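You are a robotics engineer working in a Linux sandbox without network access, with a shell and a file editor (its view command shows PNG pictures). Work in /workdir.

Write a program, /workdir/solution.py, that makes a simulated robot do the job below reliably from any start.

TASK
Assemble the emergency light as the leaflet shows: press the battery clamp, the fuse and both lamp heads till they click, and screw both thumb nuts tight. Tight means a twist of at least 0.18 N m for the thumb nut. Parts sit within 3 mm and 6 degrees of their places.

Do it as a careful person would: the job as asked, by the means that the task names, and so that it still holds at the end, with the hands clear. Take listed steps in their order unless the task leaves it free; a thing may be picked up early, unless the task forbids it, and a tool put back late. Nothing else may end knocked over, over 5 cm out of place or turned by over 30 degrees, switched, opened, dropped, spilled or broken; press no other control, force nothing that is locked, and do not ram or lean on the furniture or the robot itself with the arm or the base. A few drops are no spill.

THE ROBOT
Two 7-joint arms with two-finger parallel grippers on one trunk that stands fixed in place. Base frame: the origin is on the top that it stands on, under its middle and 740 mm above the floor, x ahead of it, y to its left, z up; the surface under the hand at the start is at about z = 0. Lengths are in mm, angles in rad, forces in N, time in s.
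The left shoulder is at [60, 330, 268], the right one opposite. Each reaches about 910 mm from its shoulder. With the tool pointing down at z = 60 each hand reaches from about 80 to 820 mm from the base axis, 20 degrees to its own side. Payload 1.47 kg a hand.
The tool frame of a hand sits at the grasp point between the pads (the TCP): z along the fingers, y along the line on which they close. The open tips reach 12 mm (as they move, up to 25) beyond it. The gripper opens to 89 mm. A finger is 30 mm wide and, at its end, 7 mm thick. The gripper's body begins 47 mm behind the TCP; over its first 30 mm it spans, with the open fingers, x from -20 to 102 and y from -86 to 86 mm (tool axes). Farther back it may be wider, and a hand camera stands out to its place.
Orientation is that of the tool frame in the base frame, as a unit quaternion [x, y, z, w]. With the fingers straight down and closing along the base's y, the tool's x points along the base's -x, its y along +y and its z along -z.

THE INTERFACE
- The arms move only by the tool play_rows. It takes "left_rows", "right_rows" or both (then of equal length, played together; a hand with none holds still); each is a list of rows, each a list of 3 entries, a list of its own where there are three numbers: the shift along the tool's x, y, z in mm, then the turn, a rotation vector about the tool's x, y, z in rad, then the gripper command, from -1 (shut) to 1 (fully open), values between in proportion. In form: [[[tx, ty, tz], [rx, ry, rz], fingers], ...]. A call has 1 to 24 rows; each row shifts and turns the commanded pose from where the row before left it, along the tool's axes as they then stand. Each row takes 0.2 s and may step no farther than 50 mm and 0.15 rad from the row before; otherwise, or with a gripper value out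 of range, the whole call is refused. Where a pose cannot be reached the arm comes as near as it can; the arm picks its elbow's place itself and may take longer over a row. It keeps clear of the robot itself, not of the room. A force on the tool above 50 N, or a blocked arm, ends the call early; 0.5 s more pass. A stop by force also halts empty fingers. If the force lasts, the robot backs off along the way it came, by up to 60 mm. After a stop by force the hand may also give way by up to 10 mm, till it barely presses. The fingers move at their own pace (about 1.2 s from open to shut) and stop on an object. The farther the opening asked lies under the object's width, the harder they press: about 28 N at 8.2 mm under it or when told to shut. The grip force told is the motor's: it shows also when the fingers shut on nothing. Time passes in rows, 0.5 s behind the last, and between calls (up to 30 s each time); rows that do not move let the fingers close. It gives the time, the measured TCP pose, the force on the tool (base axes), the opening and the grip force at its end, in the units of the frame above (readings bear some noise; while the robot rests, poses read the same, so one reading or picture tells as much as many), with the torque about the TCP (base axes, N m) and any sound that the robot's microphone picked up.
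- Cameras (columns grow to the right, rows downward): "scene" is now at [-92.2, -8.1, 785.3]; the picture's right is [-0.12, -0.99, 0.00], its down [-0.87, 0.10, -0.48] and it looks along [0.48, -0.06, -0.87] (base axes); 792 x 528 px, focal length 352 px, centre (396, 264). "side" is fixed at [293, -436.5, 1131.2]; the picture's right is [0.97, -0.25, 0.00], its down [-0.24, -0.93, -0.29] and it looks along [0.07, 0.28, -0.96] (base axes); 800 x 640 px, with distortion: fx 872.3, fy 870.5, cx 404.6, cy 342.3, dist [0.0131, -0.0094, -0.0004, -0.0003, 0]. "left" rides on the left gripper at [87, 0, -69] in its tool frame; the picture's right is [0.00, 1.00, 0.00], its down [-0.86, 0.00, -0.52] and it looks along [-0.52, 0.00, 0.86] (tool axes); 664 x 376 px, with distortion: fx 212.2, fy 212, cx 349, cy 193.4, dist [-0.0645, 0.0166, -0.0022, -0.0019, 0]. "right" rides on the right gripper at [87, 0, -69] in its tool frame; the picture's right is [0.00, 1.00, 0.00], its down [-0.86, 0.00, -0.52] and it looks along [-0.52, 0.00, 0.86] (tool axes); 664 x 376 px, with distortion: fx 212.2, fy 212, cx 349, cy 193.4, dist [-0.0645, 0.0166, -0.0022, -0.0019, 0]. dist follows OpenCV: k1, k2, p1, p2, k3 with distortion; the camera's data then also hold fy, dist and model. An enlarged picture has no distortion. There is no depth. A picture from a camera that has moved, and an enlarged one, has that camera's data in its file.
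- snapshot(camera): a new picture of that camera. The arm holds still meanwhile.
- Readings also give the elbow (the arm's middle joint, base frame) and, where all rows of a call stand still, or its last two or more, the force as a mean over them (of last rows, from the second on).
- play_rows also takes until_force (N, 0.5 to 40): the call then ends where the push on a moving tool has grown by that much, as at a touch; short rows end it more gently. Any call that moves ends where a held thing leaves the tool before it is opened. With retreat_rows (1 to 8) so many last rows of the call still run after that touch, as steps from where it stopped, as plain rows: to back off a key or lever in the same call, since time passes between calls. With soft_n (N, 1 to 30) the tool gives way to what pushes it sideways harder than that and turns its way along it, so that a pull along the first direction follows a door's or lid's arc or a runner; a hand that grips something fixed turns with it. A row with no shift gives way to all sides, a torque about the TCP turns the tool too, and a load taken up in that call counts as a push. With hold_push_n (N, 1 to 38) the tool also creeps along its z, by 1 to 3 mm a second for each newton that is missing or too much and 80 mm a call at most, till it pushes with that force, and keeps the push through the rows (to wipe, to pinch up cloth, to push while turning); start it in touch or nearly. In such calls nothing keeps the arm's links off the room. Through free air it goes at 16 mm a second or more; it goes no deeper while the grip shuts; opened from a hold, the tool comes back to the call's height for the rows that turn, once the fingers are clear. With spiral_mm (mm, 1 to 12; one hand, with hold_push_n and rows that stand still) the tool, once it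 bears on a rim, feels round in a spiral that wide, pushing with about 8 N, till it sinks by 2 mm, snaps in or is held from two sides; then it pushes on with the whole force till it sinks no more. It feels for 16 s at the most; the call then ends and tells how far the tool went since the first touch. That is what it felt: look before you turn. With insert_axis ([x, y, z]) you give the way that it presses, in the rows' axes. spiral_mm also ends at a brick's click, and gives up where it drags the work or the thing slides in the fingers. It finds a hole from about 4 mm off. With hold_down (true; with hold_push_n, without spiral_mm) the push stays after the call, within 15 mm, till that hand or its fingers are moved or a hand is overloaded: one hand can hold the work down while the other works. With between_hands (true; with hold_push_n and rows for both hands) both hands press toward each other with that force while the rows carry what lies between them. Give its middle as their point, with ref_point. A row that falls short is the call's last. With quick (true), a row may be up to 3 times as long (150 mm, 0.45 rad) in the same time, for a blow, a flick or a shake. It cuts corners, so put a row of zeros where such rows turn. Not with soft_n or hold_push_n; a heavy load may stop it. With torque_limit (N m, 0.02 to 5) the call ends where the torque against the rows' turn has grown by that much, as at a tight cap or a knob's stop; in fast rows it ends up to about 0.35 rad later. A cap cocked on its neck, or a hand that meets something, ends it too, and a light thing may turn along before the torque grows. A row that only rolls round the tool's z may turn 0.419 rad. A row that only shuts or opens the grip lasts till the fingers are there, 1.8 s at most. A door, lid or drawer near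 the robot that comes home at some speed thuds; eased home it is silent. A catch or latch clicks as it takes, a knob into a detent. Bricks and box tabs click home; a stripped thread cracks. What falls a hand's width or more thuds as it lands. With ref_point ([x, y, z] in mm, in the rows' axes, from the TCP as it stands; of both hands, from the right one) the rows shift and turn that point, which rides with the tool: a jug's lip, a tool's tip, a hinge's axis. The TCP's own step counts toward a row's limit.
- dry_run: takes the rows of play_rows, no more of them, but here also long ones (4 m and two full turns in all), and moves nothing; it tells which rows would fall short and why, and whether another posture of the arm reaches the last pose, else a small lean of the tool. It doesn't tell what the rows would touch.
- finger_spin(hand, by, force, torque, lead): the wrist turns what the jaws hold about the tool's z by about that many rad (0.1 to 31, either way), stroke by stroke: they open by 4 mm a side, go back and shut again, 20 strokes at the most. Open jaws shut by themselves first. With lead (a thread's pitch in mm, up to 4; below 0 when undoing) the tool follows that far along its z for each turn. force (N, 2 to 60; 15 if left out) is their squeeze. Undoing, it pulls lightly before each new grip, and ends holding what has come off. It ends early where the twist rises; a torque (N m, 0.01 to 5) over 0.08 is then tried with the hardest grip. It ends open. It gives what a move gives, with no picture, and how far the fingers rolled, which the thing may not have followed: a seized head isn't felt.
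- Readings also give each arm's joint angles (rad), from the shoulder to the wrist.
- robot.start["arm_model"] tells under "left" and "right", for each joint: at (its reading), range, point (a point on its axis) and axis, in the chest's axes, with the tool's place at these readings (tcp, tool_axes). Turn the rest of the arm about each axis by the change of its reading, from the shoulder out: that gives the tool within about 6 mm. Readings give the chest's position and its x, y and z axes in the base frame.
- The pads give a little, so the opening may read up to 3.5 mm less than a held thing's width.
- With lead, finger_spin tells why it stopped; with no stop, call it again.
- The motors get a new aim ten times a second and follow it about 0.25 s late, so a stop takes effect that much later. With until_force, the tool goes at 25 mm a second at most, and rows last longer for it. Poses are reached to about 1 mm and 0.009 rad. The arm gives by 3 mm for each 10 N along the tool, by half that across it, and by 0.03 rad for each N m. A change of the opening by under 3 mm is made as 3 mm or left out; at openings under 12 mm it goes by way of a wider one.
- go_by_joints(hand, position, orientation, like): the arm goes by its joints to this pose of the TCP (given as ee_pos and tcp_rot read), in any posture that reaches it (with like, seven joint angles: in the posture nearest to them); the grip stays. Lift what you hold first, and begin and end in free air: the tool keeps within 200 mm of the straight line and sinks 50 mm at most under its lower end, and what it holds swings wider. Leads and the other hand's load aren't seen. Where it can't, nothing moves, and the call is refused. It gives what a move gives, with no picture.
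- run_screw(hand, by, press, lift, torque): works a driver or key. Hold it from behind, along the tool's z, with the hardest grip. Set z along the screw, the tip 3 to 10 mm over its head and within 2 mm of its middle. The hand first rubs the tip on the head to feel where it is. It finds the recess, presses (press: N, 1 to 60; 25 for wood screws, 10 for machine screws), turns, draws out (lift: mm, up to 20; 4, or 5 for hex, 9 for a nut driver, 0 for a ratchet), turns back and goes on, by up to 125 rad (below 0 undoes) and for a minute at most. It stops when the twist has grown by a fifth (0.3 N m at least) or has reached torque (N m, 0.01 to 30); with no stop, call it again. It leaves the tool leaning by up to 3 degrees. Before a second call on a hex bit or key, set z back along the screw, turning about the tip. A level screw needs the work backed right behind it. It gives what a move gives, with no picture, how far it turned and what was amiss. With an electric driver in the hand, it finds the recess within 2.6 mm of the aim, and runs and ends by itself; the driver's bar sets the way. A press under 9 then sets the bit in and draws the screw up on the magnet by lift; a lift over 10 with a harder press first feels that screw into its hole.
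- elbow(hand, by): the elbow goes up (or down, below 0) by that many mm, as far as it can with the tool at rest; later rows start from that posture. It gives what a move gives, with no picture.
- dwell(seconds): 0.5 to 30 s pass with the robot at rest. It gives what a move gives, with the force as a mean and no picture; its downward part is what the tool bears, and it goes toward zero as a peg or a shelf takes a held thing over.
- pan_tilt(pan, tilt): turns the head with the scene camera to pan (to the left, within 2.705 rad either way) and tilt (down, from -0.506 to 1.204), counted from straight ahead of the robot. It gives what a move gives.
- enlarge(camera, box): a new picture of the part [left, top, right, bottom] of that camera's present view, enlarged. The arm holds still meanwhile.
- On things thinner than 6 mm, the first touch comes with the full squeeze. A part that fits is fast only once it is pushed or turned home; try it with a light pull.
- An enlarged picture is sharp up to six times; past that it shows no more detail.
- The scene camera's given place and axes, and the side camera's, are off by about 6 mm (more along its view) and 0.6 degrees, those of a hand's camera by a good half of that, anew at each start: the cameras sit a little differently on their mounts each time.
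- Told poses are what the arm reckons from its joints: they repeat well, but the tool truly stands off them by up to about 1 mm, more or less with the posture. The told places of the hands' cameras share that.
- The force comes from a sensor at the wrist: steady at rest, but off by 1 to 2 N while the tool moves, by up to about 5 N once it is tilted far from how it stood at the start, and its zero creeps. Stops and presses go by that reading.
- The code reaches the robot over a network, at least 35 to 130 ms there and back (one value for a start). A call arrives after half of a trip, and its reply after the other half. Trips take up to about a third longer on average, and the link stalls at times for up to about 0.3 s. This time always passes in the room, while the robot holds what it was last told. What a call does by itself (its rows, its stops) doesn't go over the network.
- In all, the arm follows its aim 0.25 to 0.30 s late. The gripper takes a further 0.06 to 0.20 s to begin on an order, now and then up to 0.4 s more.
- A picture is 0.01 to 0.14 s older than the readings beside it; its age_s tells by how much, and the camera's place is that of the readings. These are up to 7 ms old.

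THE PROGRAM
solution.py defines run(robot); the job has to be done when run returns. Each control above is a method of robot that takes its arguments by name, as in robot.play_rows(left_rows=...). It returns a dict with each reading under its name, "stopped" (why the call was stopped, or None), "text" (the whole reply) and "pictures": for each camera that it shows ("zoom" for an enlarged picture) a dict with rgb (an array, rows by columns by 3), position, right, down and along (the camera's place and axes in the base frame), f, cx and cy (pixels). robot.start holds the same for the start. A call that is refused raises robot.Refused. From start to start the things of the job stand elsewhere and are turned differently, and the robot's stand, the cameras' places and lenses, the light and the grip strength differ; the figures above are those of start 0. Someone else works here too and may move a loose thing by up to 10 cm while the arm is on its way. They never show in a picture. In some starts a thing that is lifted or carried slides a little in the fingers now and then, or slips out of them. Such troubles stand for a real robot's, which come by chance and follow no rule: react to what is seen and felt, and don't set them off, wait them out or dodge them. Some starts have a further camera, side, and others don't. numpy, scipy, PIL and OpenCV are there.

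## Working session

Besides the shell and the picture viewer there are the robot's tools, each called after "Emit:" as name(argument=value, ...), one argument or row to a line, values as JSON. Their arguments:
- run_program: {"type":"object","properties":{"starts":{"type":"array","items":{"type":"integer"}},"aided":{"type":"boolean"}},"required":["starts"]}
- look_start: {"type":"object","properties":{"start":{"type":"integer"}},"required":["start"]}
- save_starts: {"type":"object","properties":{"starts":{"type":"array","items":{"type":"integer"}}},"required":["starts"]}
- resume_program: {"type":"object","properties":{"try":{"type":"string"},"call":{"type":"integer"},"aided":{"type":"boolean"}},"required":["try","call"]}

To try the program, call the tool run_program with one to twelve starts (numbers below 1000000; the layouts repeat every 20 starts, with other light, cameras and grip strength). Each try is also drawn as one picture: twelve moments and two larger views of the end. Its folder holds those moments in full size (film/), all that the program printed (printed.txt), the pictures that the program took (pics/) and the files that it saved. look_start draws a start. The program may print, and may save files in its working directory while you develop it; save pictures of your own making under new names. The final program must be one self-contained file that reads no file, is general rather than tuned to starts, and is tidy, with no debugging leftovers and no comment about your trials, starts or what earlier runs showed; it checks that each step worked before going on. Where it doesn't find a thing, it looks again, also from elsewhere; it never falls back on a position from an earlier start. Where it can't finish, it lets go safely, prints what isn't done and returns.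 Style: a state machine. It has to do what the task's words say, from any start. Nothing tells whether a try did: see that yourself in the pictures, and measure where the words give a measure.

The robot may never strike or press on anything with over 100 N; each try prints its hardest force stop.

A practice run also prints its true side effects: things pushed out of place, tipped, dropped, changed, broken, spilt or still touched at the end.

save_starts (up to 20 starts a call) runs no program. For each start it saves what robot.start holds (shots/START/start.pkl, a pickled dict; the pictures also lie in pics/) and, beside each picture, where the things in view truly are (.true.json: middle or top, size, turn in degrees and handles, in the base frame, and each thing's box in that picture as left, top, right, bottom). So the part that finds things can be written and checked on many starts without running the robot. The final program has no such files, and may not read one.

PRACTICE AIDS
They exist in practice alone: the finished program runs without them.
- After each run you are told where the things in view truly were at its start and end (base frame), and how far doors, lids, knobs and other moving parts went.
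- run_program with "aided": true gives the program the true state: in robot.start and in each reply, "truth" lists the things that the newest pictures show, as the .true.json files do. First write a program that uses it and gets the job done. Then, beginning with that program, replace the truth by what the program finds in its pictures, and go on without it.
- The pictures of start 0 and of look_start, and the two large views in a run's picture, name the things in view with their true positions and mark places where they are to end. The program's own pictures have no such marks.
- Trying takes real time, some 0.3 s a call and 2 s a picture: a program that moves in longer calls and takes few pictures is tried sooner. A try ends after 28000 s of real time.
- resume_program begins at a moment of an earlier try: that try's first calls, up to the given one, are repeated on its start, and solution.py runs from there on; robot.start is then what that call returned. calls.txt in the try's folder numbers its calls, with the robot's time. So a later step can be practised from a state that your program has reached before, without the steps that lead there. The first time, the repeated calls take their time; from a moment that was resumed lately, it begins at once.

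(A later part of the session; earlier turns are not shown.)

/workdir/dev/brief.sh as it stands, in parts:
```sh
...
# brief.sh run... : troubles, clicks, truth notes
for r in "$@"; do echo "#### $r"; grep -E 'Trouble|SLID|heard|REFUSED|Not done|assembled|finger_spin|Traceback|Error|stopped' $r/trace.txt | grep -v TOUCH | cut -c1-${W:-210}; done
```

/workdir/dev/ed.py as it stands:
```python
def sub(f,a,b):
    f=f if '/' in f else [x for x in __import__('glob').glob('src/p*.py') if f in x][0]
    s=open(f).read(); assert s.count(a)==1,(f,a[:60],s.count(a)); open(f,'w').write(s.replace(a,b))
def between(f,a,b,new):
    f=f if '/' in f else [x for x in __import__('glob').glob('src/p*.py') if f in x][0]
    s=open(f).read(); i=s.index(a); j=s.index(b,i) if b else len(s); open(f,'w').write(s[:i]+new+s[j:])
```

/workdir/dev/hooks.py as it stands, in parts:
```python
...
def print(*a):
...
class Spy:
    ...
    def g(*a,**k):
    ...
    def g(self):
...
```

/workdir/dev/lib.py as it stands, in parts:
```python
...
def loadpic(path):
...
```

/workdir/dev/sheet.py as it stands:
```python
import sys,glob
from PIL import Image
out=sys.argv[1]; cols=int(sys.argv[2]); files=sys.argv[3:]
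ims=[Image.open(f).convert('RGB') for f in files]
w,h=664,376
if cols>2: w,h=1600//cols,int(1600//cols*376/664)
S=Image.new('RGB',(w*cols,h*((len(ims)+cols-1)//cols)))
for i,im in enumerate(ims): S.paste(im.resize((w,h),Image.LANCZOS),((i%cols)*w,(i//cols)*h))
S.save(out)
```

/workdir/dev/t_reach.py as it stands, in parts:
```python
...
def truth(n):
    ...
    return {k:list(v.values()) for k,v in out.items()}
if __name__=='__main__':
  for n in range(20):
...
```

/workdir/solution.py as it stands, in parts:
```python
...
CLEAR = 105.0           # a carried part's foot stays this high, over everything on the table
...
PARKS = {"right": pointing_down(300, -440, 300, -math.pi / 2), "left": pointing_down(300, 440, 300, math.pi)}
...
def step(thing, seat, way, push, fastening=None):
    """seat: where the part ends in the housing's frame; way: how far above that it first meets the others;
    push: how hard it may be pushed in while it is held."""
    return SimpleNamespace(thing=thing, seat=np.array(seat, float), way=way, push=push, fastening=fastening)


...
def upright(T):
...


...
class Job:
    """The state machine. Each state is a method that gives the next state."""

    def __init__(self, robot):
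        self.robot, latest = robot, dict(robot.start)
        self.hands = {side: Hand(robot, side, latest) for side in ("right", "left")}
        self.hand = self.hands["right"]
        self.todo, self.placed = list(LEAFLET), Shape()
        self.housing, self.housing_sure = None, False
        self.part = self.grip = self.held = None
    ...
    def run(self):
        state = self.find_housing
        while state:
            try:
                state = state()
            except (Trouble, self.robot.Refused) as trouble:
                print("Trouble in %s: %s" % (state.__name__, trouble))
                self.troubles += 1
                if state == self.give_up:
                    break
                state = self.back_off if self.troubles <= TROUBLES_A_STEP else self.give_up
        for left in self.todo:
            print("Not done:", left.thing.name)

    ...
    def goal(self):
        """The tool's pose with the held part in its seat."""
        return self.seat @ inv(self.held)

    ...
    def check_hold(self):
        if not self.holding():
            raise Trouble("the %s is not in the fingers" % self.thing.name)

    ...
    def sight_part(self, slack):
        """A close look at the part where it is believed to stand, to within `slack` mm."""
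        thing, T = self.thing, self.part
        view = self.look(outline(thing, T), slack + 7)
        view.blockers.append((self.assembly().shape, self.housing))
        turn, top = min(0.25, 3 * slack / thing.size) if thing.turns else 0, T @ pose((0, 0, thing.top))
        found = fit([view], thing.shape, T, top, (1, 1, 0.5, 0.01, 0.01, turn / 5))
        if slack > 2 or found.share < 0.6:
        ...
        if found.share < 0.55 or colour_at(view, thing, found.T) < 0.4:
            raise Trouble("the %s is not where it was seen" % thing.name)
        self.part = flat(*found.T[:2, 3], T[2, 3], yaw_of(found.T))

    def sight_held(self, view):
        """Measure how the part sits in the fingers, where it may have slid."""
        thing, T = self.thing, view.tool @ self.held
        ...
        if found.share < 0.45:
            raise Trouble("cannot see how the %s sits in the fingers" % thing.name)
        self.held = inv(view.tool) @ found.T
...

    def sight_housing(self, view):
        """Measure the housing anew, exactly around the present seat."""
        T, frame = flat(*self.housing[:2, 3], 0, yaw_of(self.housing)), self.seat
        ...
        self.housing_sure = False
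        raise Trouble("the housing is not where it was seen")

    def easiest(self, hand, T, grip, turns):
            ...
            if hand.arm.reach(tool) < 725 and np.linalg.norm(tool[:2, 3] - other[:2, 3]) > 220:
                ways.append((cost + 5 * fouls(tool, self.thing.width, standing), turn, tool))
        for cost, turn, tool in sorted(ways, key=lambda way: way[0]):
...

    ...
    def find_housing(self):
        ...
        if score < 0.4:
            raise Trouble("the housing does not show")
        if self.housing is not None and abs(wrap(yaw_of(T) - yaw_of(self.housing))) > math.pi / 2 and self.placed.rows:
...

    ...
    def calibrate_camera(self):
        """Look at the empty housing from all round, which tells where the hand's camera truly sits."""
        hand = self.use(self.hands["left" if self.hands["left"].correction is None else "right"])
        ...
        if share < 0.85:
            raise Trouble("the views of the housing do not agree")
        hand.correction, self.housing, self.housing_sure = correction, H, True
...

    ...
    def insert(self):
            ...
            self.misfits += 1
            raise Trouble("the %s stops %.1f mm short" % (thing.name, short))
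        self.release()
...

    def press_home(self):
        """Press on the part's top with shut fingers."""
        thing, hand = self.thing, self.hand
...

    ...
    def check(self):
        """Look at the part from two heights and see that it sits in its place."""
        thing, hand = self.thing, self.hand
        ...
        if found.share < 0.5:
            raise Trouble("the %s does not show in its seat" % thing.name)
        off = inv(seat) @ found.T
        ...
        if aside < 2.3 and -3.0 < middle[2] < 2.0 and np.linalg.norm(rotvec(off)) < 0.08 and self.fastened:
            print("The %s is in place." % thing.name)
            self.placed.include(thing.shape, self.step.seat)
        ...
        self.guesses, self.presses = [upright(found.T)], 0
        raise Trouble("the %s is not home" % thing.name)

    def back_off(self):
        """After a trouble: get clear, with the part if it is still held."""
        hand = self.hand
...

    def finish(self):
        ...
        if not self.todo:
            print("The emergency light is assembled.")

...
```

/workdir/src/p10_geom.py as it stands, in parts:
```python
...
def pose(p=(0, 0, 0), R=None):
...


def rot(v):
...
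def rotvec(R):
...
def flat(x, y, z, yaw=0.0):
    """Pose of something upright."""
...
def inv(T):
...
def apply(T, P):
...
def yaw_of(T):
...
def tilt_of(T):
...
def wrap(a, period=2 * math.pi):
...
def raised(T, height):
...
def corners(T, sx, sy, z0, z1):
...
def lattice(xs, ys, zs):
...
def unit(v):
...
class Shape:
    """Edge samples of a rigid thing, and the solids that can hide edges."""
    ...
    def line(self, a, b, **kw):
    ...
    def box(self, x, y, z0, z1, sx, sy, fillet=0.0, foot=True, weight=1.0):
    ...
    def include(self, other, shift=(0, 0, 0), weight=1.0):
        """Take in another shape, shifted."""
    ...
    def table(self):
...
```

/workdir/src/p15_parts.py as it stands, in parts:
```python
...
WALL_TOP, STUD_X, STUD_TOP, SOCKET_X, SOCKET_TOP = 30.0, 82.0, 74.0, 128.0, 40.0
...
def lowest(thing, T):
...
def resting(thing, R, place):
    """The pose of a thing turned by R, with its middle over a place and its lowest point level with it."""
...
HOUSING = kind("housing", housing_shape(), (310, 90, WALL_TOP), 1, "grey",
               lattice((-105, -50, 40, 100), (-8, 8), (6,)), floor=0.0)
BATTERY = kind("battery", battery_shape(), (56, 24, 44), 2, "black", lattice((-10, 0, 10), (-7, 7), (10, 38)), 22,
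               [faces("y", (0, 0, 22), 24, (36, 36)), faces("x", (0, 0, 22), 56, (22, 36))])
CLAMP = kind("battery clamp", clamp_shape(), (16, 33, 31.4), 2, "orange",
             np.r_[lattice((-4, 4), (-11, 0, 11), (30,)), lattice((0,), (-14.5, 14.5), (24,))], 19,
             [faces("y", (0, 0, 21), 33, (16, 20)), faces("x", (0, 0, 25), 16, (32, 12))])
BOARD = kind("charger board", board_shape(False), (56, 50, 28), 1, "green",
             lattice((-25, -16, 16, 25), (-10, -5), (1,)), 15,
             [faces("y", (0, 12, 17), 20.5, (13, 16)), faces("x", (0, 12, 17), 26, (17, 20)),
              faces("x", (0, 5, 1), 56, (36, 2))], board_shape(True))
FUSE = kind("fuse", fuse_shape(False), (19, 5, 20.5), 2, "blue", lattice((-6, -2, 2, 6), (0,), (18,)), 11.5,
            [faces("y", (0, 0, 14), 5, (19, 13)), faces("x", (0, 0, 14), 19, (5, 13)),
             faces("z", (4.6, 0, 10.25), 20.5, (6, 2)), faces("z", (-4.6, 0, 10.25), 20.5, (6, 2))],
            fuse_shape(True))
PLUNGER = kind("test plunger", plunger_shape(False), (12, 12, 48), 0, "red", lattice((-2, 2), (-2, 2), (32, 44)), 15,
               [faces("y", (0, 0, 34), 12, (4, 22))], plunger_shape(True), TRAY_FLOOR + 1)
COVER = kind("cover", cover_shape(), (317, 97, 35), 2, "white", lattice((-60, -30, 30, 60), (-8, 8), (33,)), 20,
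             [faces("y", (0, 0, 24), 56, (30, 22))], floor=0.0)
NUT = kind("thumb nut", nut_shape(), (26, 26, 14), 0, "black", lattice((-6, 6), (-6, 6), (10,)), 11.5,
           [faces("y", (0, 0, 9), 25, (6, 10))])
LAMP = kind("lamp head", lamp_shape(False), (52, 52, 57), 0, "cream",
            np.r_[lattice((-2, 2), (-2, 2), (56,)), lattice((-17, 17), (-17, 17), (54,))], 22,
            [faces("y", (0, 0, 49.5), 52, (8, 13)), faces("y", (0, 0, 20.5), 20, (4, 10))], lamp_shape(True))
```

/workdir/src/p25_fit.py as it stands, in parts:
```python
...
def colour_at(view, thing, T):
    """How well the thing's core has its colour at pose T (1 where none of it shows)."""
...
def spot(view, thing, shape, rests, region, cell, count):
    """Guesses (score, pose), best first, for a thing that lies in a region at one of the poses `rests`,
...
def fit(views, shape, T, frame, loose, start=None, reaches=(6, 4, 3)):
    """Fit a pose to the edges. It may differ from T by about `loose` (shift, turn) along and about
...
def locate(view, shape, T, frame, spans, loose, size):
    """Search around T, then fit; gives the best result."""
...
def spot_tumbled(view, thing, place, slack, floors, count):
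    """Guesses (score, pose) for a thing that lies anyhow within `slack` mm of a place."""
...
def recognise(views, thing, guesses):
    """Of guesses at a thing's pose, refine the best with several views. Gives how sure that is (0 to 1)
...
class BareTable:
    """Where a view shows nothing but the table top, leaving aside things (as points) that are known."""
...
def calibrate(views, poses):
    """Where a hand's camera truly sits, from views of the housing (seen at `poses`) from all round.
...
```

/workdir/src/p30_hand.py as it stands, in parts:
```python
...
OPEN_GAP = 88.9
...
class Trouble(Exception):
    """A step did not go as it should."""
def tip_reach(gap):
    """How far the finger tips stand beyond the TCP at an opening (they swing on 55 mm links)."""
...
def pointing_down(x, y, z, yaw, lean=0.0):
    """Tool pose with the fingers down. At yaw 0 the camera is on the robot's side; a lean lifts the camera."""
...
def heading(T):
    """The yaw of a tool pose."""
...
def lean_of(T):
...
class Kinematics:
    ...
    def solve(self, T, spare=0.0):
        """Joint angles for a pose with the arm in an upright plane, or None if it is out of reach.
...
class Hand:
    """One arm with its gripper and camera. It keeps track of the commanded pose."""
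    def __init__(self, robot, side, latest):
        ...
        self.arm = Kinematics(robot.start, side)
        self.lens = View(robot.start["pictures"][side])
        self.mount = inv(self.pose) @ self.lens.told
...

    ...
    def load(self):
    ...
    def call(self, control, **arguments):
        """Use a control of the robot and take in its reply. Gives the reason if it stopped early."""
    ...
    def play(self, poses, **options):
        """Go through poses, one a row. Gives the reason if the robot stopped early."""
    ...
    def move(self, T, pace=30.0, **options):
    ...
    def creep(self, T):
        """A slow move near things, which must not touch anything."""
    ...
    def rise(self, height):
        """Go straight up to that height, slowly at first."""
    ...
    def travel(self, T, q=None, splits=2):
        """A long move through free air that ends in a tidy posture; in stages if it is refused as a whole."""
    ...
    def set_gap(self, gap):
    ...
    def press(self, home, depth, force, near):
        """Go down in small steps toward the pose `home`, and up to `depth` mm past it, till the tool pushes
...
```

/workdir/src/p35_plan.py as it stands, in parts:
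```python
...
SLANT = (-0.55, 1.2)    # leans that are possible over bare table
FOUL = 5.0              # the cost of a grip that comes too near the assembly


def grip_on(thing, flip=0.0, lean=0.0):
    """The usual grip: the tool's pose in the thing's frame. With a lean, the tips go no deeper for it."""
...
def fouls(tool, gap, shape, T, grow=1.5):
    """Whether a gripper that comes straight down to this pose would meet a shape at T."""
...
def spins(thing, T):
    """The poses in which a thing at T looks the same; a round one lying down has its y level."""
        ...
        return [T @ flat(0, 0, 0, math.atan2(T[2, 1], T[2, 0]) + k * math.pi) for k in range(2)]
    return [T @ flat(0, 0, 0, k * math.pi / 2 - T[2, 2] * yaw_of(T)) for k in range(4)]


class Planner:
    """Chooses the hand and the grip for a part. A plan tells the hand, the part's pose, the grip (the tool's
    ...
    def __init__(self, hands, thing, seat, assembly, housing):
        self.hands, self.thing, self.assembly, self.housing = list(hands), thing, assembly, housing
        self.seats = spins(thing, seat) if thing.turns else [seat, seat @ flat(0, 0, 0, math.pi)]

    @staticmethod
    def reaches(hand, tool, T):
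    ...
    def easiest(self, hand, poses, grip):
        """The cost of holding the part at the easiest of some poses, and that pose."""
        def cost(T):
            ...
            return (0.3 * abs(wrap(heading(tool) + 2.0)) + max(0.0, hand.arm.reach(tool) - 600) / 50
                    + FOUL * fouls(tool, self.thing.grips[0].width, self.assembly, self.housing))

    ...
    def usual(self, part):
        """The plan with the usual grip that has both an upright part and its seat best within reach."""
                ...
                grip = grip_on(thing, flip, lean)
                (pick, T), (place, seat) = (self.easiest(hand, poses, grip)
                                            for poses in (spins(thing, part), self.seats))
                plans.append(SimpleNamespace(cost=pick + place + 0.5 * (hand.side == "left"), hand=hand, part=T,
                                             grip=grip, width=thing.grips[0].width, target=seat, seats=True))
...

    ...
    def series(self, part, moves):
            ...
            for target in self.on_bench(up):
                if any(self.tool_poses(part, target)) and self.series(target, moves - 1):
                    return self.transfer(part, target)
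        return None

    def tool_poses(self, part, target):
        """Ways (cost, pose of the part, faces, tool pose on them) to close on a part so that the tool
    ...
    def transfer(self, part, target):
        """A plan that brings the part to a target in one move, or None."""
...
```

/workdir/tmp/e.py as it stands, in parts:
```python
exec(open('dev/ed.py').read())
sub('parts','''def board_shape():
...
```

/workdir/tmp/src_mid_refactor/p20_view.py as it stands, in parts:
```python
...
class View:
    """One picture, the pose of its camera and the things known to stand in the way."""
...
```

```bash
cd /workdir && python3 - <<'EOF'
exec(open('dev/ed.py').read())
sub('plan','''    return [T @ flat(0, 0, 0, k * math.pi / 2 - T[2, 2] * yaw_of(T)) for k in range(4)]''','''    return [T @ flat(0, 0, 0, k * math.pi / 2) for k in range(4)]''')
sub('plan','''        self.seats = spins(thing, seat) if thing.turns else [seat, seat @ flat(0, 0, 0, math.pi)]
''','''        self.seats = spins(thing, seat)
        self.table = self.bench = self.ends = self.variant = None
''')
sub('plan','''                (pick, T), (place, seat) = (self.easiest(hand, poses, grip)
                                            for poses in (spins(thing, part), self.seats))
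''','''                pick, T = self.easiest(hand, spins(thing, part), grip)
                place, seat = self.easiest(hand, self.seats if thing.turns else self.seats[::2], grip)
''')
sub('plan','''                if any(self.tool_poses(part, target)) and self.series(target, moves - 1):
                    return self.transfer(part, target)
''','''                plan = self.transfer(part, target)
                if plan and self.series(target, moves - 1):
                    return plan
''')
sub('plan','FOUL = 5.0              # the cost of a grip that comes too near the assembly\n','')
sub('plan','+ FOUL * fouls','+ 5 * fouls')
EOF
cat > src/p40_job.py <<'EOF'
# ---------------------------------------------------------------- the job

FREE = 150.0            # an empty hand moves about at this height or more
HIGH = 330.0            # a hand that looks for things stays this high, over the leaflet
NUT_TORQUE, NUT_PITCH = 0.27, 1.0
FINGER_PRESS = 44.0
TROUBLES_A_STEP = 12
NUDGES = ((0, 0), (0, 0), (0, 0.9), (0, -0.9), (1.0, 0), (-1.0, 0))
TABLE = (130, 680, -560, 560)
RIGHT_SIDE, STRAIGHT_AHEAD = (360, -295), (420, 0)
TILE = 200


def step(thing, seat, way, push, fastening=None):
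    """seat: where the part ends in the housing's frame; way: how far above that it first meets the others;
    push: how hard it may be pushed in while it is held."""
    return SimpleNamespace(thing=thing, seat=np.array(seat, float), way=way, push=push, fastening=fastening)


LEAFLET = (
    step(BATTERY, (-40, 0, 6), 16, 12),
    step(CLAMP, (-40, 0, 21.6), 29, 34, "click"),
    step(BOARD, (41, 0, 12), 8, 9),
    step(FUSE, (41, -16, 17.7), 7, 36, "click"),
    step(PLUNGER, (0, 0, 18), 12, 4),
    step(COVER, (0, 0, 24), 18, 12),
    step(NUT, (-STUD_X, 0, 59), 15, 5, "screw"),
    step(NUT, (STUD_X, 0, 59), 15, 5, "screw"),
    step(LAMP, (-SOCKET_X, 0, 24.7), 15.5, 34, "click"),
    step(LAMP, (SOCKET_X, 0, 24.7), 15.5, 34, "click"),
)


def outline(thing, T):
    return corners(T, min(thing.box[0], 200), thing.box[1], 0, thing.top)


class Job:
    """The state machine. Each state is a method that gives the next state."""

    def __init__(self, robot):
        self.robot, latest = robot, dict(robot.start)
        self.hands = {side: Hand(robot, side, latest) for side in ("right", "left")}
        self.hand = self.hands["right"]
        self.todo, self.placed, self.assembly = list(LEAFLET), Shape(), HOUSING.shape
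        self.housing, self.housing_sure = None, False
        self.part = self.plan = self.held = None
        self.lost_at = RIGHT_SIDE
        self.begin_step()

    def run(self):
        state = self.find_housing
        while state and self.troubles <= TROUBLES_A_STEP:
            try:
                state = state()
            except (Trouble, self.robot.Refused) as trouble:
                print("Trouble in %s: %s" % (state.__name__, trouble))
                self.troubles += 1
                state = self.back_off
        self.finish()

    # -------- what is known

    def begin_step(self):
        self.troubles = self.misfits = self.presses = self.looks = 0
        self.fastened, self.seat_turn, self.rest_height = False, 0.0, 0.0
        self.clues, self.tiles = [], None

    @property
    def step(self):
        return self.todo[0]

    @property
    def thing(self):
        return self.step.thing

    @property
    def seat(self):
        return flat(*apply(self.housing, self.step.seat), yaw_of(self.housing) + self.seat_turn)

    @property
    def goal(self):
        """The tool's pose with the held part in its seat."""
        return self.seat @ inv(self.held)

    def planner(self):
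        return Planner(self.hands.values(), self.thing, self.seat, self.assembly, self.housing)

    def adopt(self, plan):
        self.plan, self.part = plan, plan.part
        if plan.seats:
            self.seat_turn = yaw_of(plan.target) - yaw_of(self.housing)
        return self.use(plan.hand)

    def holding(self):
        return self.held is not None and abs(self.plan.hand.gap - self.plan.width) < 3.5

    def check_hold(self):
        if not self.holding():
            raise Trouble("the %s is not in the fingers" % self.thing.name)

    def in_seat(self):
        """Whether the part stands in its seat or on its way in, so that it only needs to be pushed."""
        off, thing = inv(self.seat) @ self.part, self.thing
        deep = off[2, 3] < 2 or thing is NUT
        return (np.linalg.norm(off[:2, 3]) < (3.0 if deep else 1.5) and (deep or self.presses < 2)
                and (not thing.turns or abs(wrap(yaw_of(off), 2 * math.pi / thing.turns)) < 0.1))

    def lose(self, place):
        """The part lies somehow, most likely near this place: plan the search for it."""
        self.lost_at = x, y = tuple(place[:2])
        x0, x1, y0, y1 = TABLE
        steps = TILE * np.arange(-5, 6)
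        tiles = [(u, v, side) for u, v, side in lattice(x + steps, y + steps, (0, 1))
                 if x0 - 40 < u < x1 + 40 and y0 < v < y1]
        self.tiles = sorted(tiles, key=lambda tile: math.hypot(tile[0] - x, tile[1] - y) + 1.2 * TILE * tile[2])
        self.clues = [self.lost_at]

    def floors(self, x, y, slack):
        """The heights on which a part near this place may lie."""
        along, across, _ = np.abs(apply(inv(self.housing), (x, y, 0)))
        return (2, 30, 58) if along < 160 + slack and across < 50 + slack else (2,)

    # -------- moves

    def park(self, hand):
        if np.linalg.norm(hand.aim[:3, 3] - PARKS[hand.side][:3, 3]) > 5:
            hand.rise(FREE)
            hand.travel(PARKS[hand.side])

    def use(self, hand):
        for other in self.hands.values():
            if other is not hand:
                self.park(other)
        self.hand = hand
        return hand

    def grasp(self):
        hand, grip = self.hand, self.plan.grip
        hand.set_gap(0)
        missed = (inv(hand.pose) @ self.part @ grip)[:3, 3]
        self.held, self.fastened = pose(missed * (1, 0, 1)) @ inv(grip), False
        self.check_hold()

    def release(self):
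        self.hand.set_gap(max(12.5, self.plan.width + 8))
        self.held = None

    def lift(self):
        hand = self.use(self.plan.hand)
        hand.rise(hand.aim[2, 3] + CLEAR - lowest(self.thing, hand.aim @ self.held))
        self.check_hold()
        return hand

    def put_down(self, target):
        hand, tool = self.lift(), target @ inv(self.held)
        hand.travel(raised(tool, CLEAR - lowest(self.thing, target)))
        self.check_hold()
        hand.creep(raised(tool, 20))
        hand.play(hand.line(raised(tool, -2), 2.0), until_force=2)
        self.release()
        hand.rise(FREE)

    def push_in(self, goal):
        """Push the held part down into its seat and let go. Gives the next state."""
        hand, fastening = self.hand, self.step.fastening
        clicks, near = hand.clicks, 9.0 if fastening else 3.0
        short = hand.press(goal, 2.5, self.step.push, near)
        self.fastened = fastening is None or (fastening == "click" and hand.clicks > clicks)
        self.check_hold()
        if short > near and hand.clicks == clicks:
            self.misfits += 1
            raise Trouble("the %s stops %.1f mm short" % (self.thing.name, short))
        self.release()
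        self.rest_height = max(0.0, short)
        return self.check if self.fastened else self.screw if fastening == "screw" else self.press_home

    # -------- looks

    def look(self, points, margin=0.0):
        view = self.hand.look(points, margin)
        if self.held is not None and self.hand is self.plan.hand:
            view.blockers.append((self.thing.whole, view.tool @ self.held))
        return view

    def scene_view(self):
        for hand in self.hands.values():
            self.park(hand)
        return View(self.robot.snapshot(camera="scene")["pictures"]["scene"])

    def survey(self, x, y, span, first=0, oblique=False):
        """Views of a square on the table from high above, each from another side."""
        hand = self.hands["left" if y > 60 else "right"]
        aside, lean = (-60, 0.0) if oblique else (90, 0.3)
        for yaw in np.roll((-math.pi / 2, math.pi / 2, 0, math.pi), -int(first)):
            T = pointing_down(x + aside * math.cos(yaw), y + aside * math.sin(yaw), HIGH, yaw, lean)
            if hand.arm.solve(T) is not None:
                self.use(hand).rise(FREE)
                hand.travel(T)
                yield self.look(corners(flat(x, y, 0), span, span, 0, 30))

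    def wide_view(self, place):
        """A wide view of a place, each time from another side, and the part of the table that it shows."""
        x, y = place
        return next(self.survey(x, y, 360, self.looks % 3)), (x - 200, x + 200, y - 190, y + 190)

    def sight_part(self, slack, shape=None):
        """A close look at the part where it is believed to be, to within `slack` mm. Tells if it is there."""
        thing, T, shape = self.thing, self.part, shape or self.thing.shape
        view = self.look(outline(thing, T), slack + 7)
        view.blockers.append((self.assembly, self.housing))
        turn = min(0.25, 3 * slack / thing.size) if thing.turns or tilt_of(T) else 0
        top = pose(apply(T, (0, 0, thing.top)))
        found = fit([view], shape, T, top, (1, 1, 0.5, 0.01, 0.01, turn / 5))
        if slack > 2 or found.share < 0.6:
            found = locate(view, shape, T, top, (slack, slack, 0, 0, 0, turn),
                           (20, 20, 0.5, 0.01, 0.01, 2 * turn), max(thing.box))
        moved = inv(top) @ found.T @ inv(T) @ top
        self.part = top @ flat(*moved[:2, 3], 0, yaw_of(moved)) @ inv(top) @ T
        return found.share > 0.55 and colour_at(view, thing, found.T) > 0.4

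    def confirm_part(self, slack, shape=None):
        if not self.sight_part(slack, shape):
            raise Trouble("the %s is not where it was seen" % self.thing.name)

    def sight_held(self, view):
        """Measure how the part sits in the fingers, where it may have slid."""
        thing, T = self.thing, view.tool @ self.held
        view.blockers = view.blockers[:1] + [(self.assembly, self.housing)]
        pads = flat(*apply(view.tool, (0, 0, tip_reach(self.plan.width) - 8)), heading(view.tool))
        found = fit([view], thing.whole, T, pads, (0.5, 0.5, 1.0, 0.01, 0.02, 0.01))
        if found.share < 0.45:
            slid = locate(view, thing.whole, T, pads, (5, 0, 14, 0, min(0.3, 30 / thing.size), 0),
                          (3, 0.5, 10, 0.01, 0.3, 0.01), max(thing.box))
            found = slid if slid.share > found.share + 0.08 else found
        if found.share < 0.45:
            raise Trouble("cannot see how the %s sits in the fingers" % thing.name)
        self.held = inv(view.tool) @ found.T
        view.blockers[1] = (thing.whole, found.T)

    def sight_housing(self, view):
        """Measure the housing anew, exactly around the present seat."""
        T, frame = flat(*self.housing[:2, 3], 0, yaw_of(self.housing)), self.seat
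        for slack in (4, 40):
            found = locate(view, self.assembly, T, frame, (slack, slack, 0, 0, 0, slack / 300),
                           (slack, slack, 0.4, 0.002, 0.002, slack / 200), 200)
            if found.share > 0.6:
                view.blockers.append((self.placed, found.T))
                self.housing = fit([view], HOUSING.shape, found.T, frame, (0.7, 0.7, 0.2, 0.001, 0.001, 0.002)).T
                view.blockers.pop()
                return
        self.housing_sure = False
        raise Trouble("the housing is not where it was seen")

    # -------- states

    def resume(self):
        if not self.housing_sure:
            return self.find_housing
        if any(hand.correction is None for hand in self.hands.values()):
            return self.calibrate_camera
        if not self.todo:
            return None
        if self.holding():
            return self.carry if self.plan.seats else self.set_aside
        return self.find if self.tiles is None else self.search

    def find_housing(self):
        view, region = self.wide_view(STRAIGHT_AHEAD) if self.looks % 2 else (self.scene_view(), TABLE)
        self.looks += 1
        score, T = spot(view, HOUSING, self.assembly, [pose()], region, 2, 1)[0]
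        if score < 0.4:
            raise Trouble("the housing does not show")
        if self.placed.rows and abs(wrap(yaw_of(T) - yaw_of(self.housing))) > math.pi / 2:
            T = T @ flat(0, 0, 0, math.pi)
        self.housing, self.housing_sure = T, True
        return self.resume

    def calibrate_camera(self):
        """Look at the empty housing from all round, which tells where the hand's camera truly sits."""
        hand = self.use(self.hands["left" if self.hands["left"].correction is None else "right"])
        sense = 1 if hand.side == "right" else -1
        along = wrap(yaw_of(self.housing) + math.pi / 2, math.pi)
        H, views, poses = self.housing, [], []
        self.housing_sure = False
        for turns, shift, z in ((1, 0, 150), (2, 0, 150), (3, 0, 150), (3, 60, 130), (3, -70, 180)):
            spot_on = flat(*H[:2, 3], 0, along) @ pose((0, sense * shift, 20))
            T = pointing_down(*spot_on[:2, 3], z, along + sense * turns * math.pi / 2)
            (hand.move if views else hand.travel)(T)
            view = hand.look(spot_on[:3, 3], 75)
            spans = (18, 18, 13, 0, 0, 0.02) if views else (45, 45, 13, 0, 0, 0.08)
            found = locate(view, HOUSING.shape, H, spot_on, spans, (20, 20, 10, 0.02, 0.02, 0.1), 200)
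            if found.share < 0.5:
                raise Trouble("the housing is not where it was seen")
            H = H if views else flat(*found.T[:2, 3], 0, yaw_of(found.T))
            views.append(view)
            poses.append(found.T)
        correction, H, share = calibrate(views, poses)
        if share < 0.85:
            raise Trouble("the views of the housing do not agree")
        hand.correction, self.housing, self.housing_sure = correction, H, True
        self.begin_step()
        return self.resume

    def find(self):
        """Look for the part standing as it was laid out; after a few looks, search for it anywhere."""
        thing, large = self.thing, self.thing.size > 100
        if self.looks >= 3:
            self.lose(self.lost_at)
            return self.search
        view, region = (self.scene_view(), TABLE) if large else self.wide_view(RIGHT_SIDE)
        self.looks += 1
        guesses = spot(view, thing, thing.shape, [pose((0, 0, thing.floor))], region, 2 if large else 1, 4)
        alike = sum(left.thing is thing for left in self.todo)
        if guesses[alike - 1][0] > guesses[0][0] - 0.15:
            guesses[:alike] = sorted(guesses[:alike], key=lambda g: np.linalg.norm((g[1] - self.seat)[:2, 3]))
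        for score, self.part in guesses:
            if score > 0.42 and (large or self.sight_part(5)):
                return self.pick
        return self.find

    def pick(self):
        """Take an upright part with the usual grip."""
        thing, plan = self.thing, self.planner().usual(self.part)
        if not self.in_seat() and fouls(plan.part @ plan.grip, plan.width + 13, self.assembly, self.housing):
            return self.salvage
        hand = self.adopt(plan)
        hand.rise(FREE)
        hand.travel(raised(self.part @ plan.grip, CLEAR - self.part[2, 3]))
        hand.set_gap(plan.width + 13)
        self.confirm_part(35 if thing.size > 100 else 8)
        hand.move(raised(self.part @ plan.grip, CLEAR - self.part[2, 3]))
        hand.creep(raised(self.part @ plan.grip, thing.depth + 10))
        self.confirm_part(2)
        hand.move(raised(self.part @ plan.grip, thing.depth + 6), 3.0)
        hand.creep(self.part @ plan.grip)
        self.grasp()
        if self.in_seat():
            return self.push_in(raised(hand.aim, self.seat[2, 3] - self.part[2, 3]))
        self.presses = 0
        return self.carry

    def carry(self):
        thing, hand = self.thing, self.lift()
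        aside = pose()
        if thing is COVER:
            aside = pose(-130 * np.sign(self.housing[0, 1]) * self.housing[:3, 1])
        hand.travel(aside @ raised(self.goal, CLEAR - self.seat[2, 3]))
        self.check_hold()
        self.sight_held(self.look(outline(thing, hand.pose @ self.held), 14))
        self.sight_housing(self.look(corners(self.seat, 220 if thing is COVER else 130, 100, -10, 10)))
        hand.move(raised(self.goal, CLEAR - self.seat[2, 3]))
        return self.insert

    def insert(self):
        thing, hand, way = self.thing, self.hand, self.step.way
        hand.creep(raised(self.goal, way + 10))
        self.check_hold()
        view = self.look(np.r_[outline(thing, hand.pose @ self.held), outline(thing, self.seat)], 22)
        self.sight_held(view)
        if thing is not COVER:
            self.sight_housing(view)
        goal = pose(self.housing[:3, :2] @ NUDGES[self.misfits % len(NUDGES)]) @ self.goal
        hand.creep(raised(goal, way + 5))
        return self.push_in(goal)

    def press_home(self):
        """Press on the part's top with shut fingers."""
        thing, hand = self.thing, self.hand
        self.presses += 1
        spot_on = thing.grips[0].T[:3, 3] * (1, 1, 0) + (40 if thing is COVER else 0, 0, thing.top + tip_reach(0))
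        home = pointing_down(*apply(self.seat, spot_on), heading(hand.aim))
        hand.rise(home[2, 3] + self.rest_height + 12)
        hand.set_gap(0)
        hand.move(raised(home, self.rest_height + 8), 6.0)
        clicks, clicking = hand.clicks, self.step.fastening == "click"
        short = hand.press(home, 1.5, FINGER_PRESS if clicking else 2 * self.step.push, 12)
        self.fastened = self.fastened or hand.clicks > clicks or short < 0
        hand.rise(home[2, 3] + 14)
        hand.set_gap(thing.grips[0].width + 30)
        return self.check

    def screw(self):
        hand, height = self.hand, self.rest_height
        x, y, z = (self.seat @ grip_on(NUT))[:3, 3]
        for _ in range(7):
            hand.move(pointing_down(x, y, z + max(1.0, height), heading(hand.aim)), 4.0)
            stopped = hand.call("finger_spin", hand=hand.side, by=31, force=15, torque=NUT_TORQUE, lead=NUT_PITCH)
            hand.aim, hand.fingers = hand.pose, 2 * hand.gap / OPEN_GAP - 1
            height = min(height, hand.aim[2, 3] - z)
            if stopped and "twist" in stopped:
                self.fastened = True
                break
        return self.check

    def check(self):
        """Look at the part from two heights and see that it sits in its place."""
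        thing, hand = self.thing, self.hand
        self.lose(self.seat[:3, 3])
        low = self.seat[2, 3] + thing.top + tip_reach(hand.gap) + 10
        hand.rise(low)
        views = [self.look(outline(thing, self.seat), 12)]
        hand.rise(low + 65)
        if tilt_of(hand.aim) < math.pi - 0.1:
            hand.move(pointing_down(*self.seat[:2, 3], low + 65, heading(hand.aim)))
        views.append(self.look(outline(thing, self.seat), 45))
        views[1].blockers.append((thing.shape, self.seat))
        self.sight_housing(views[1])
        views[1].blockers.pop()
        for view in views:
            view.blockers.append((self.assembly, self.housing))
        seat, turn = self.seat, 0.1 if thing.turns else 0
        starts = [seat] + search(views[1], thing.shape, seat, seat, (5, 5, 4, 0, 0, 0), thing.size)
        found = max((fit(views, thing.shape, seat, seat, (4, 4, 4, 0.04, 0.04, turn), start, reaches)
                     for start in starts for reaches in ((4, 3), (12, 8, 5, 3))), key=lambda f: f.share)
        if found.share < 0.5:
            raise Trouble("the %s does not show in its seat" % thing.name)
        off = inv(seat) @ found.T
        middle = apply(off, thing.middle) - thing.middle
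        aside, self.rest_height = np.linalg.norm(middle[:2]), max(0.0, middle[2])
        if aside < 2.3 and -3.0 < middle[2] < 2.0 and np.linalg.norm(rotvec(off)) < 0.08 and self.fastened:
            return self.next_step
        if aside < 2.3 and middle[2] > 1.0 and self.presses < 2 and thing not in (NUT, PLUNGER):
            return self.press_home
        raise Trouble("the %s is not home" % thing.name)

    def next_step(self):
        print("The %s is in place." % self.thing.name)
        self.placed.include(self.thing.shape, self.step.seat)
        self.assembly = Shape().include(HOUSING.shape).include(self.placed, weight=0.5)
        self.todo.pop(0)
        self.begin_step()
        return self.resume

    def back_off(self):
        """After a trouble: get clear, with the part if it is still held."""
        hand = self.hand
        if not self.holding():
            fell, self.held = self.held, None
            if hand.aim[2, 3] < FREE and hand.fingers < 0 and hand.gap > 3:
                hand.set_gap(hand.gap + 8)
            if fell is not None:
                self.lose((hand.pose @ fell)[:3, 3])
                self.park(hand)
            hand.rise(FREE)
        return self.resume

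    def search(self):
        """Look over the table tile by tile for places where the part may lie."""
        thing = self.thing
        if self.clues:
            return self.inspect
        if not self.tiles:
            return None
        x, y, side = self.tiles.pop(0)
        slack = 0.55 * TILE
        for view in itertools.islice(self.survey(x, y, 2 * slack + max(thing.box), side), 1):
            for score, T in spot_tumbled(view, thing, (x, y), slack, self.floors(x, y, slack), 2):
                place = apply(T, thing.middle)[:2]
                if score > 0.3 and len(self.clues) < 3 and all(math.dist(place, clue) > 25 for clue in self.clues):
                    self.clues.append(place)
        return self.search

    def inspect(self):
        """Look at a place from three sides to learn whether and how the part lies there."""
        thing, (x, y) = self.thing, self.clues.pop(0)
        views, guesses, sure = [], [], 0.0
        for view in itertools.islice(self.survey(x, y, max(thing.box) + 70, oblique=True), 3):
            view.blockers.append((self.assembly, self.housing))
            views.append(view)
            guesses += spot_tumbled(view, thing, (x, y), 30, self.floors(x, y, 30), 1 if thing.turns else 2)
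            sure, self.part = recognise(views, thing, guesses)
            if sure < 0.4:
                break
        if len(views) < 2 or sure < 0.55:
            return self.search
        self.lose(apply(self.part, thing.middle))
        if tilt_of(self.part) > 0.08:
            return self.salvage
        self.part = flat(*(apply(self.part, thing.middle) - thing.middle), yaw_of(self.part))
        return self.pick

    def salvage(self):
        """Take a part that lies awry, with whatever grip serves to set it upright."""
        thing = self.thing
        known = [apply(self.part, thing.whole.points), corners(self.housing, *COVER.box[:2], 0, STUD_TOP)]
        plan = self.planner().salvage(self.part, BareTable(self.scene_view(), known), self.troubles)
        hand, tool = self.adopt(plan), plan.part @ plan.grip
        x, y, z = apply(self.part, thing.middle)
        hand.travel(pointing_down(x, y, max(FREE, z + 90), heading(tool), np.clip(lean_of(tool), 0, STEEP[1])))
        hand.set_gap(plan.width + 8)
        self.confirm_part(4, thing.whole)
        tool = self.part @ plan.grip
        hand.travel(raised(tool, CLEAR - lowest(thing, self.part)))
        hand.creep(raised(tool, 4))
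        if hand.play(hand.line(raised(tool, -0.6), 1.5), until_force=2):
            hand.move(raised(hand.aim, 0.6))
        self.grasp()
        self.presses = 0
        return self.resume

    def set_aside(self):
        """Put the part on the bare table, nearer to upright, to take it anew from there."""
        self.troubles += 1
        self.put_down(self.plan.target)
        self.lose(apply(self.plan.target, self.thing.middle))
        return self.search

    def finish(self):
        """Put a held part back where it came from, get the hands clear and tell how far the job got."""
        try:
            if self.holding():
                self.put_down(self.part)
            for hand in self.hands.values():
                self.park(hand)
        except (Trouble, self.robot.Refused) as trouble:
            print("Trouble in finish: %s" % trouble)
        for left in self.todo:
            print("Not done:", left.thing.name)
        if not self.todo:
            print("The emergency light is assembled.")


def run(robot):
    Job(robot).run()
EOF
cat > dev/t_plan.py <<'EOF'
exec(open('dev/t_reach.py').read().split("if __name__")[0])
import time
class R:
    class Refused(Exception): pass
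names={'battery':'backup battery','battery clamp':'battery clamp','charger board':'charger board','fuse':'blade fuse','test plunger':'test plunger','cover':'light cover','thumb nut':'thumb nut','lamp head':'lamp head'}
def job(n):
    r=R(); r.start=pickle.load(open('shots/%d/start.pkl'%n,'rb')); t=truth(n); j=Job(r); h=t['emergency light housing'][0]
    j.housing=flat(*h['centre'][:2],0,np.radians(h['yaw'])); return j,t
def advance(j):
    j.placed.include(j.thing.shape,j.step.seat); j.assembly=Shape().include(HOUSING.shape).include(j.placed,weight=.5); j.todo.pop(0)
if __name__=='__main__':
  for n in range(20):
    j,t=job(n); out=[]; t0=time.time()
    while j.todo:
        th=j.thing; c=t.get(names[th.name],[])
        if c:
            c.sort(key=lambda x:np.linalg.norm(np.array(x['centre'][:2])-j.seat[:2,3])); x=c.pop(0)
            j.part=flat(*x['centre'][:2],th.floor,np.radians(x['yaw']) if th.turns else 0)
            try:
                p=j.planner().usual(j.part); lean=lean_of(p.grip)
                f=fouls(p.target@p.grip,p.width,j.assembly,j.housing); g=fouls(p.part@p.grip,p.width+13,j.assembly,j.housing)
                out.append('%s:%s%s%s%s'%(th.name.split()[-1][:4],p.hand.side[0],'/%.2f,%.0f'%(lean,wrap(yaw_of(p.target)-yaw_of(j.housing))) if lean>.01 else '','!' if f else '','?' if g else ''))
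            except Trouble: out.append(th.name+':NONE')
        advance(j)
    print(n,' '.join(out),'%.0fs'%(time.time()-t0))
EOF
sed -i "s/^if __name__=='__main__':\$/if __name__ == '__main__':/" dev/t_plan.py; python3 dev/t_plan.py
```

```text
0 batt:r clam:r boar:r fuse:r/0.60,-3 plun:r! cove:l nut:l nut:r/0.45,0 head:r head:r 7s
1 batt:r clam:r boar:r fuse:r/0.30,0 plun:r! cove:l nut:r nut:r head:r head:r 4s
2 batt:r clam:r boar:r fuse:r plun:r! cove:l nut:l nut:r head:r head:r 3s
3 batt:r clam:r boar:r fuse:r/0.30,0 plun:r! cove:l nut:l nut:r head:l head:r 6s
4 batt:r clam:r boar:r fuse:r/0.30,0 plun:r! cove:l nut:l nut:r head:l head:r 6s
5 batt:r clam:r boar:r fuse:r/0.30,0 plun:r! cove:l nut:l nut:r head:l head:r 5s
6 batt:r clam:r boar:r fuse:r plun:r! cove:l nut:l nut:r head:l head:r 5s
7 batt:r clam:r boar:r fuse:r plun:r! cove:l nut:r nut:r/0.30,0 head:r head:r 4s
8 batt:r clam:r boar:r fuse:r plun:r! cove:l nut:l nut:r head:l head:r 5s
9 batt:r clam:r boar:r fuse:r plun:r! cove:l nut:l nut:r head:l head:r 4s
10 batt:r clam:r boar:r fuse:r plun:r! cove:l nut:l nut:r head:r head:r 4s
11 batt:r clam:r boar:r fuse:r plun:r! cove:l nut:l nut:r head:l head:r 4s
12 batt:r clam:r boar:r fuse:r/0.60,-3 plun:r! cove:l nut:l nut:r/0.30,0 head:r head:r 5s
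13 batt:r clam:r boar:r fuse:r plun:r! cove:l nut:l nut:r head:l head:r 4s
14 batt:r clam:r boar:r fuse:r/0.30,0 plun:r! cove:l nut:l nut:r head:l head:r 5s
15 batt:r clam:r boar:r fuse:r plun:r! cove:l nut:r/0.30,0 nut:r/0.30,0 head:r head:r 6s
16 batt:r clam:r boar:r fuse:r/0.45,-3 plun:r! cove:l nut:l nut:r/0.45,0 head:r head:r 6s
17 batt:r clam:r boar:r fuse:r/0.30,0 plun:r! cove:l nut:l nut:r head:l head:r 4s
18 batt:r clam:r boar:r fuse:r plun:r! cove:l nut:l nut:r head:l head:r 3s
19 batt:r clam:r boar:r fuse:r plun:r! cove:l nut:l nut:r head:l head:r 3s
```

```bash
cd /workdir && ls runs/009_start1*/pics/*scene*.png | head -30 | tr '\n' ' '; cat > dev/t_salv.py <<'EOF'
exec(open('dev/t_plan.py').read().split("if __name__ ==")[0])
import sys
n=13
v=View(loadpic(sorted(glob.glob('runs/009_start%d/pics/*scene.png'%n))[1]))
cases={0:[(1,0,0),(0,1,0),(0,0,-1)],1:[(1,0,0),(0,1,0),(0,0,-1)],2:[(0.3,0.4,0.86),(0,0,-1),(0,0.37,-0.93),(0,-0.99,-0.14)],3:[(0,1,0),(0,-1,0),(1,0,0),(0,0,-1)],4:[(1,0,0)],5:[(0.1,0.1,1)],6:[(0,0,-1),(1,0,0)],8:[(0.9,0,0.44),(0,0,-1)]}
for k,ups in cases.items():
    if len(sys.argv)>1 and str(k) not in sys.argv[1:]: continue
    j,t=job(n)
    for _ in range(k): advance(j)
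    th=j.thing
    for up in ups:
        R=Rotation.align_vectors([(0,0,1)],[unit(np.array(up,float))])[0].as_matrix()
        T=resting(th,rot((0,0,0.7))@R,(330,-230,4)); print(th.name,up)
        for r in range(4):
            t0=time.time(); table=BareTable(v,[apply(T,th.whole.points),corners(j.housing,317,97,0,74)])
            try: p=j.planner().salvage(T,table,0)
            except Trouble as e: print('    ',e,'%.0fs'%(time.time()-t0)); break
            a,b=p.part@p.grip,p.target@p.grip
            print('    ',p.hand.side,'w',p.width,'pick lean %.2f head %.1f'%(lean_of(a),heading(a)),'put lean %.2f head %.1f'%(lean_of(b),heading(b)),'up',p.target[2,:3].round(2),'at',p.target[:3,3].round(),'seat' if p.seats else '','tips',apply(p.grip,(0,0,tip_reach(p.width))).round(1),'%.0fs'%(time.time()-t0),flush=True)
            T=p.target
            if T[2,2]>0.99: break
Image.fromarray(table.bare[::-1,::-1]*255).resize((900,540)).save('tmp/bare.png')
EOF
timeout 560 python3 dev/t_salv.py
```

```text
runs/009_start10/pics/000_scene.png runs/009_start10/pics/006_scene.png runs/009_start10/pics/322_scene.png runs/009_start11/pics/000_scene.png runs/009_start11/pics/006_scene.png runs/009_start12/pics/000_scene.png runs/009_start12/pics/006_scene.png runs/009_start13/pics/000_scene.png runs/009_start13/pics/006_scene.png runs/009_start13/pics/339_scene.png runs/009_start14/pics/000_scene.png runs/009_start14/pics/006_scene.png runs/009_start14/pics/330_scene.png runs/009_start14/pics/342_scene.png runs/009_start15/pics/000_scene.png runs/009_start15/pics/006_scene.png runs/009_start16/pics/000_scene.png runs/009_start16/pics/006_scene.png runs/009_start16/pics/323_scene.png runs/009_start17/pics/000_scene.png runs/009_start17/pics/006_scene.png runs/009_start17/pics/325_scene.png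 runs/009_start18/pics/000_scene.png runs/009_start18/pics/006_scene.png runs/009_start18/pics/330_scene.png runs/009_start19/pics/000_scene.png runs/009_start19/pics/006_scene.png runs/009_start19/pics/330_scene.png battery (1, 0, 0)
     right w 24 pick lean 0.26 head -2.4 put lean 0.26 head 3.1 up [1. 0. 0.] at [286. 108.  28.]  tips [-8.   0.  20.9] 7s
     right w 24 pick lean 1.05 head 3.1 put lean -0.52 head 3.1 up [0. 0. 1.] at [264. 108.  -0.]  tips [-7.1  0.  13.6] 0s
battery (0, 1, 0)
     right w 56 pick lean 0.26 head -0.9 put lean 0.26 head -1.6 up [0. 1. 0.] at [264. 130.  12.]  tips [-0.  -6.6 20.2] 10s
     right w 56 pick lean -0.52 head 1.6 put lean 1.05 head 2.1 up [0. 0. 1.] at [264. 108.  -0.]  tips [-0.  -3.1 17.9] 1s
battery (0, 0, -1)
     right w 24 pick lean 0.26 head -2.4 put lean 0.26 head -3.1 up [ 0.  0. -1.] at [264. 108.  45.]  tips [-1.1  0.  30. ] 32s
     right w 24 pick lean -0.52 head -3.1 put lean 1.05 head -0.0 up [1. 0. 0.] at [286. 108.  28.]  tips [-7.1  0.  30.4] 1s
     right w 24 pick lean 1.05 head 3.1 put lean -0.52 head 3.1 up [0. 0. 1.] at [264. 108.  -0.]  tips [-7.1  0.  13.6] 0sTraceback (most recent call last):
  File "/workdir/dev/t_salv.py", line 8, in <module>
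    j,t=job(n)
        ~~~^^^
  File "<string>", line 7, in job
TypeError: 'numpy.ndarray' object is not callable
```

```bash
cd /workdir && sed -i 's/R=Rotation.align/Q=Rotation.align/; s/0.7))@R,/0.7))@Q,/' dev/t_salv.py && (timeout 560 python3 dev/t_salv.py 1 2 > tmp/a.txt & timeout 560 python3 dev/t_salv.py 3 4 5 6 8 > tmp/b.txt; wait; cat tmp/a.txt tmp/b.txt); python3 dev/sheet.py tmp/s.jpg 2 tmp/bare.png runs/009_start13/pics/006_scene.png
```

```text
battery clamp (1, 0, 0)
     right w 33 pick lean 0.26 head -2.4 put lean 0.26 head 3.1 up [1. 0. 0.] at [280. 108.   8.]  tips [-2.9  0.  16.1] 8s
     right w 33 pick lean 1.05 head 3.1 put lean -0.52 head 3.1 up [0. 0. 1.] at [264. 108.  -0.]  tips [ 6.4 -0.  10.1] 0s
battery clamp (0, 1, 0)
     right w 16 pick lean 0.26 head -0.9 put lean 0.26 head -1.6 up [0. 1. 0.] at [264. 124.  16.]  tips [ -0.  -10.5  22.2] 15s
     right w 16 pick lean -0.52 head 1.6 put lean 1.05 head 2.1 up [0. 0. 1.] at [264. 108.  -0.]  tips [-0.  -7.3 17.3] 3s
battery clamp (0, 0, -1)
     right w 33 pick lean 0.26 head -2.4 put lean 0.26 head -3.1 up [ 0.  0. -1.] at [264. 108.  31.]  tips [-7.6  0.  26.1] 44s
     right w 33 pick lean -0.52 head -3.1 put lean 1.05 head -0.0 up [1. 0. 0.] at [280. 108.   8.]  tips [ 6.3  0.  22.1] 1s
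     right w 33 pick lean 1.05 head 3.1 put lean -0.52 head 3.1 up [0. 0. 1.] at [264. 108.  -0.]  tips [ 6.4 -0.  10.1] 0s
charger board (0.3, 0.4, 0.86)
     right w 20.5 pick lean 0.34 head -2.4 put lean -0.00 head 3.1 up [0. 0. 1.] at [264. 108.   0.]  tips [ 6.  12.  16.6] 0s
charger board (0, 0, -1)
     right w 56 pick lean 0.26 head -0.9 put lean 0.26 head -1.6 up [ 0.  0. -1.] at [264. 108.  28.]  tips [ 0.   7.9 11.6] 56s
     right w 56 pick lean -0.52 head 1.6 put lean 1.05 head -1.0 up [ 0. -1.  0.] at [271.  96.  25.]  tips [ 0.   8.8 11.5] 4s
     right w 26 pick lean 1.05 head 2.1 put lean -0.52 head 1.6 up [0. 0. 1.] at [264. 108.   0.]  tips [-0.  10.6  9.4] 1s
charger board (0, 0.37, -0.93)
     no grip suits the charger board as it lies 126s
charger board (0, -0.99, -0.14)
     right w 26 pick lean 0.12 head -0.9 put lean 0.26 head -1.6 up [ 0. -1.  0.] at [264.  94.  25.]  tips [ 0.  16.2 34.7] 6s
     right w 26 pick lean -0.52 head -1.6 put lean 1.05 head -1.0 up [0. 0. 1.] at [264. 108.   0.]  tips [ 0.  14.  15.8] 2s
```

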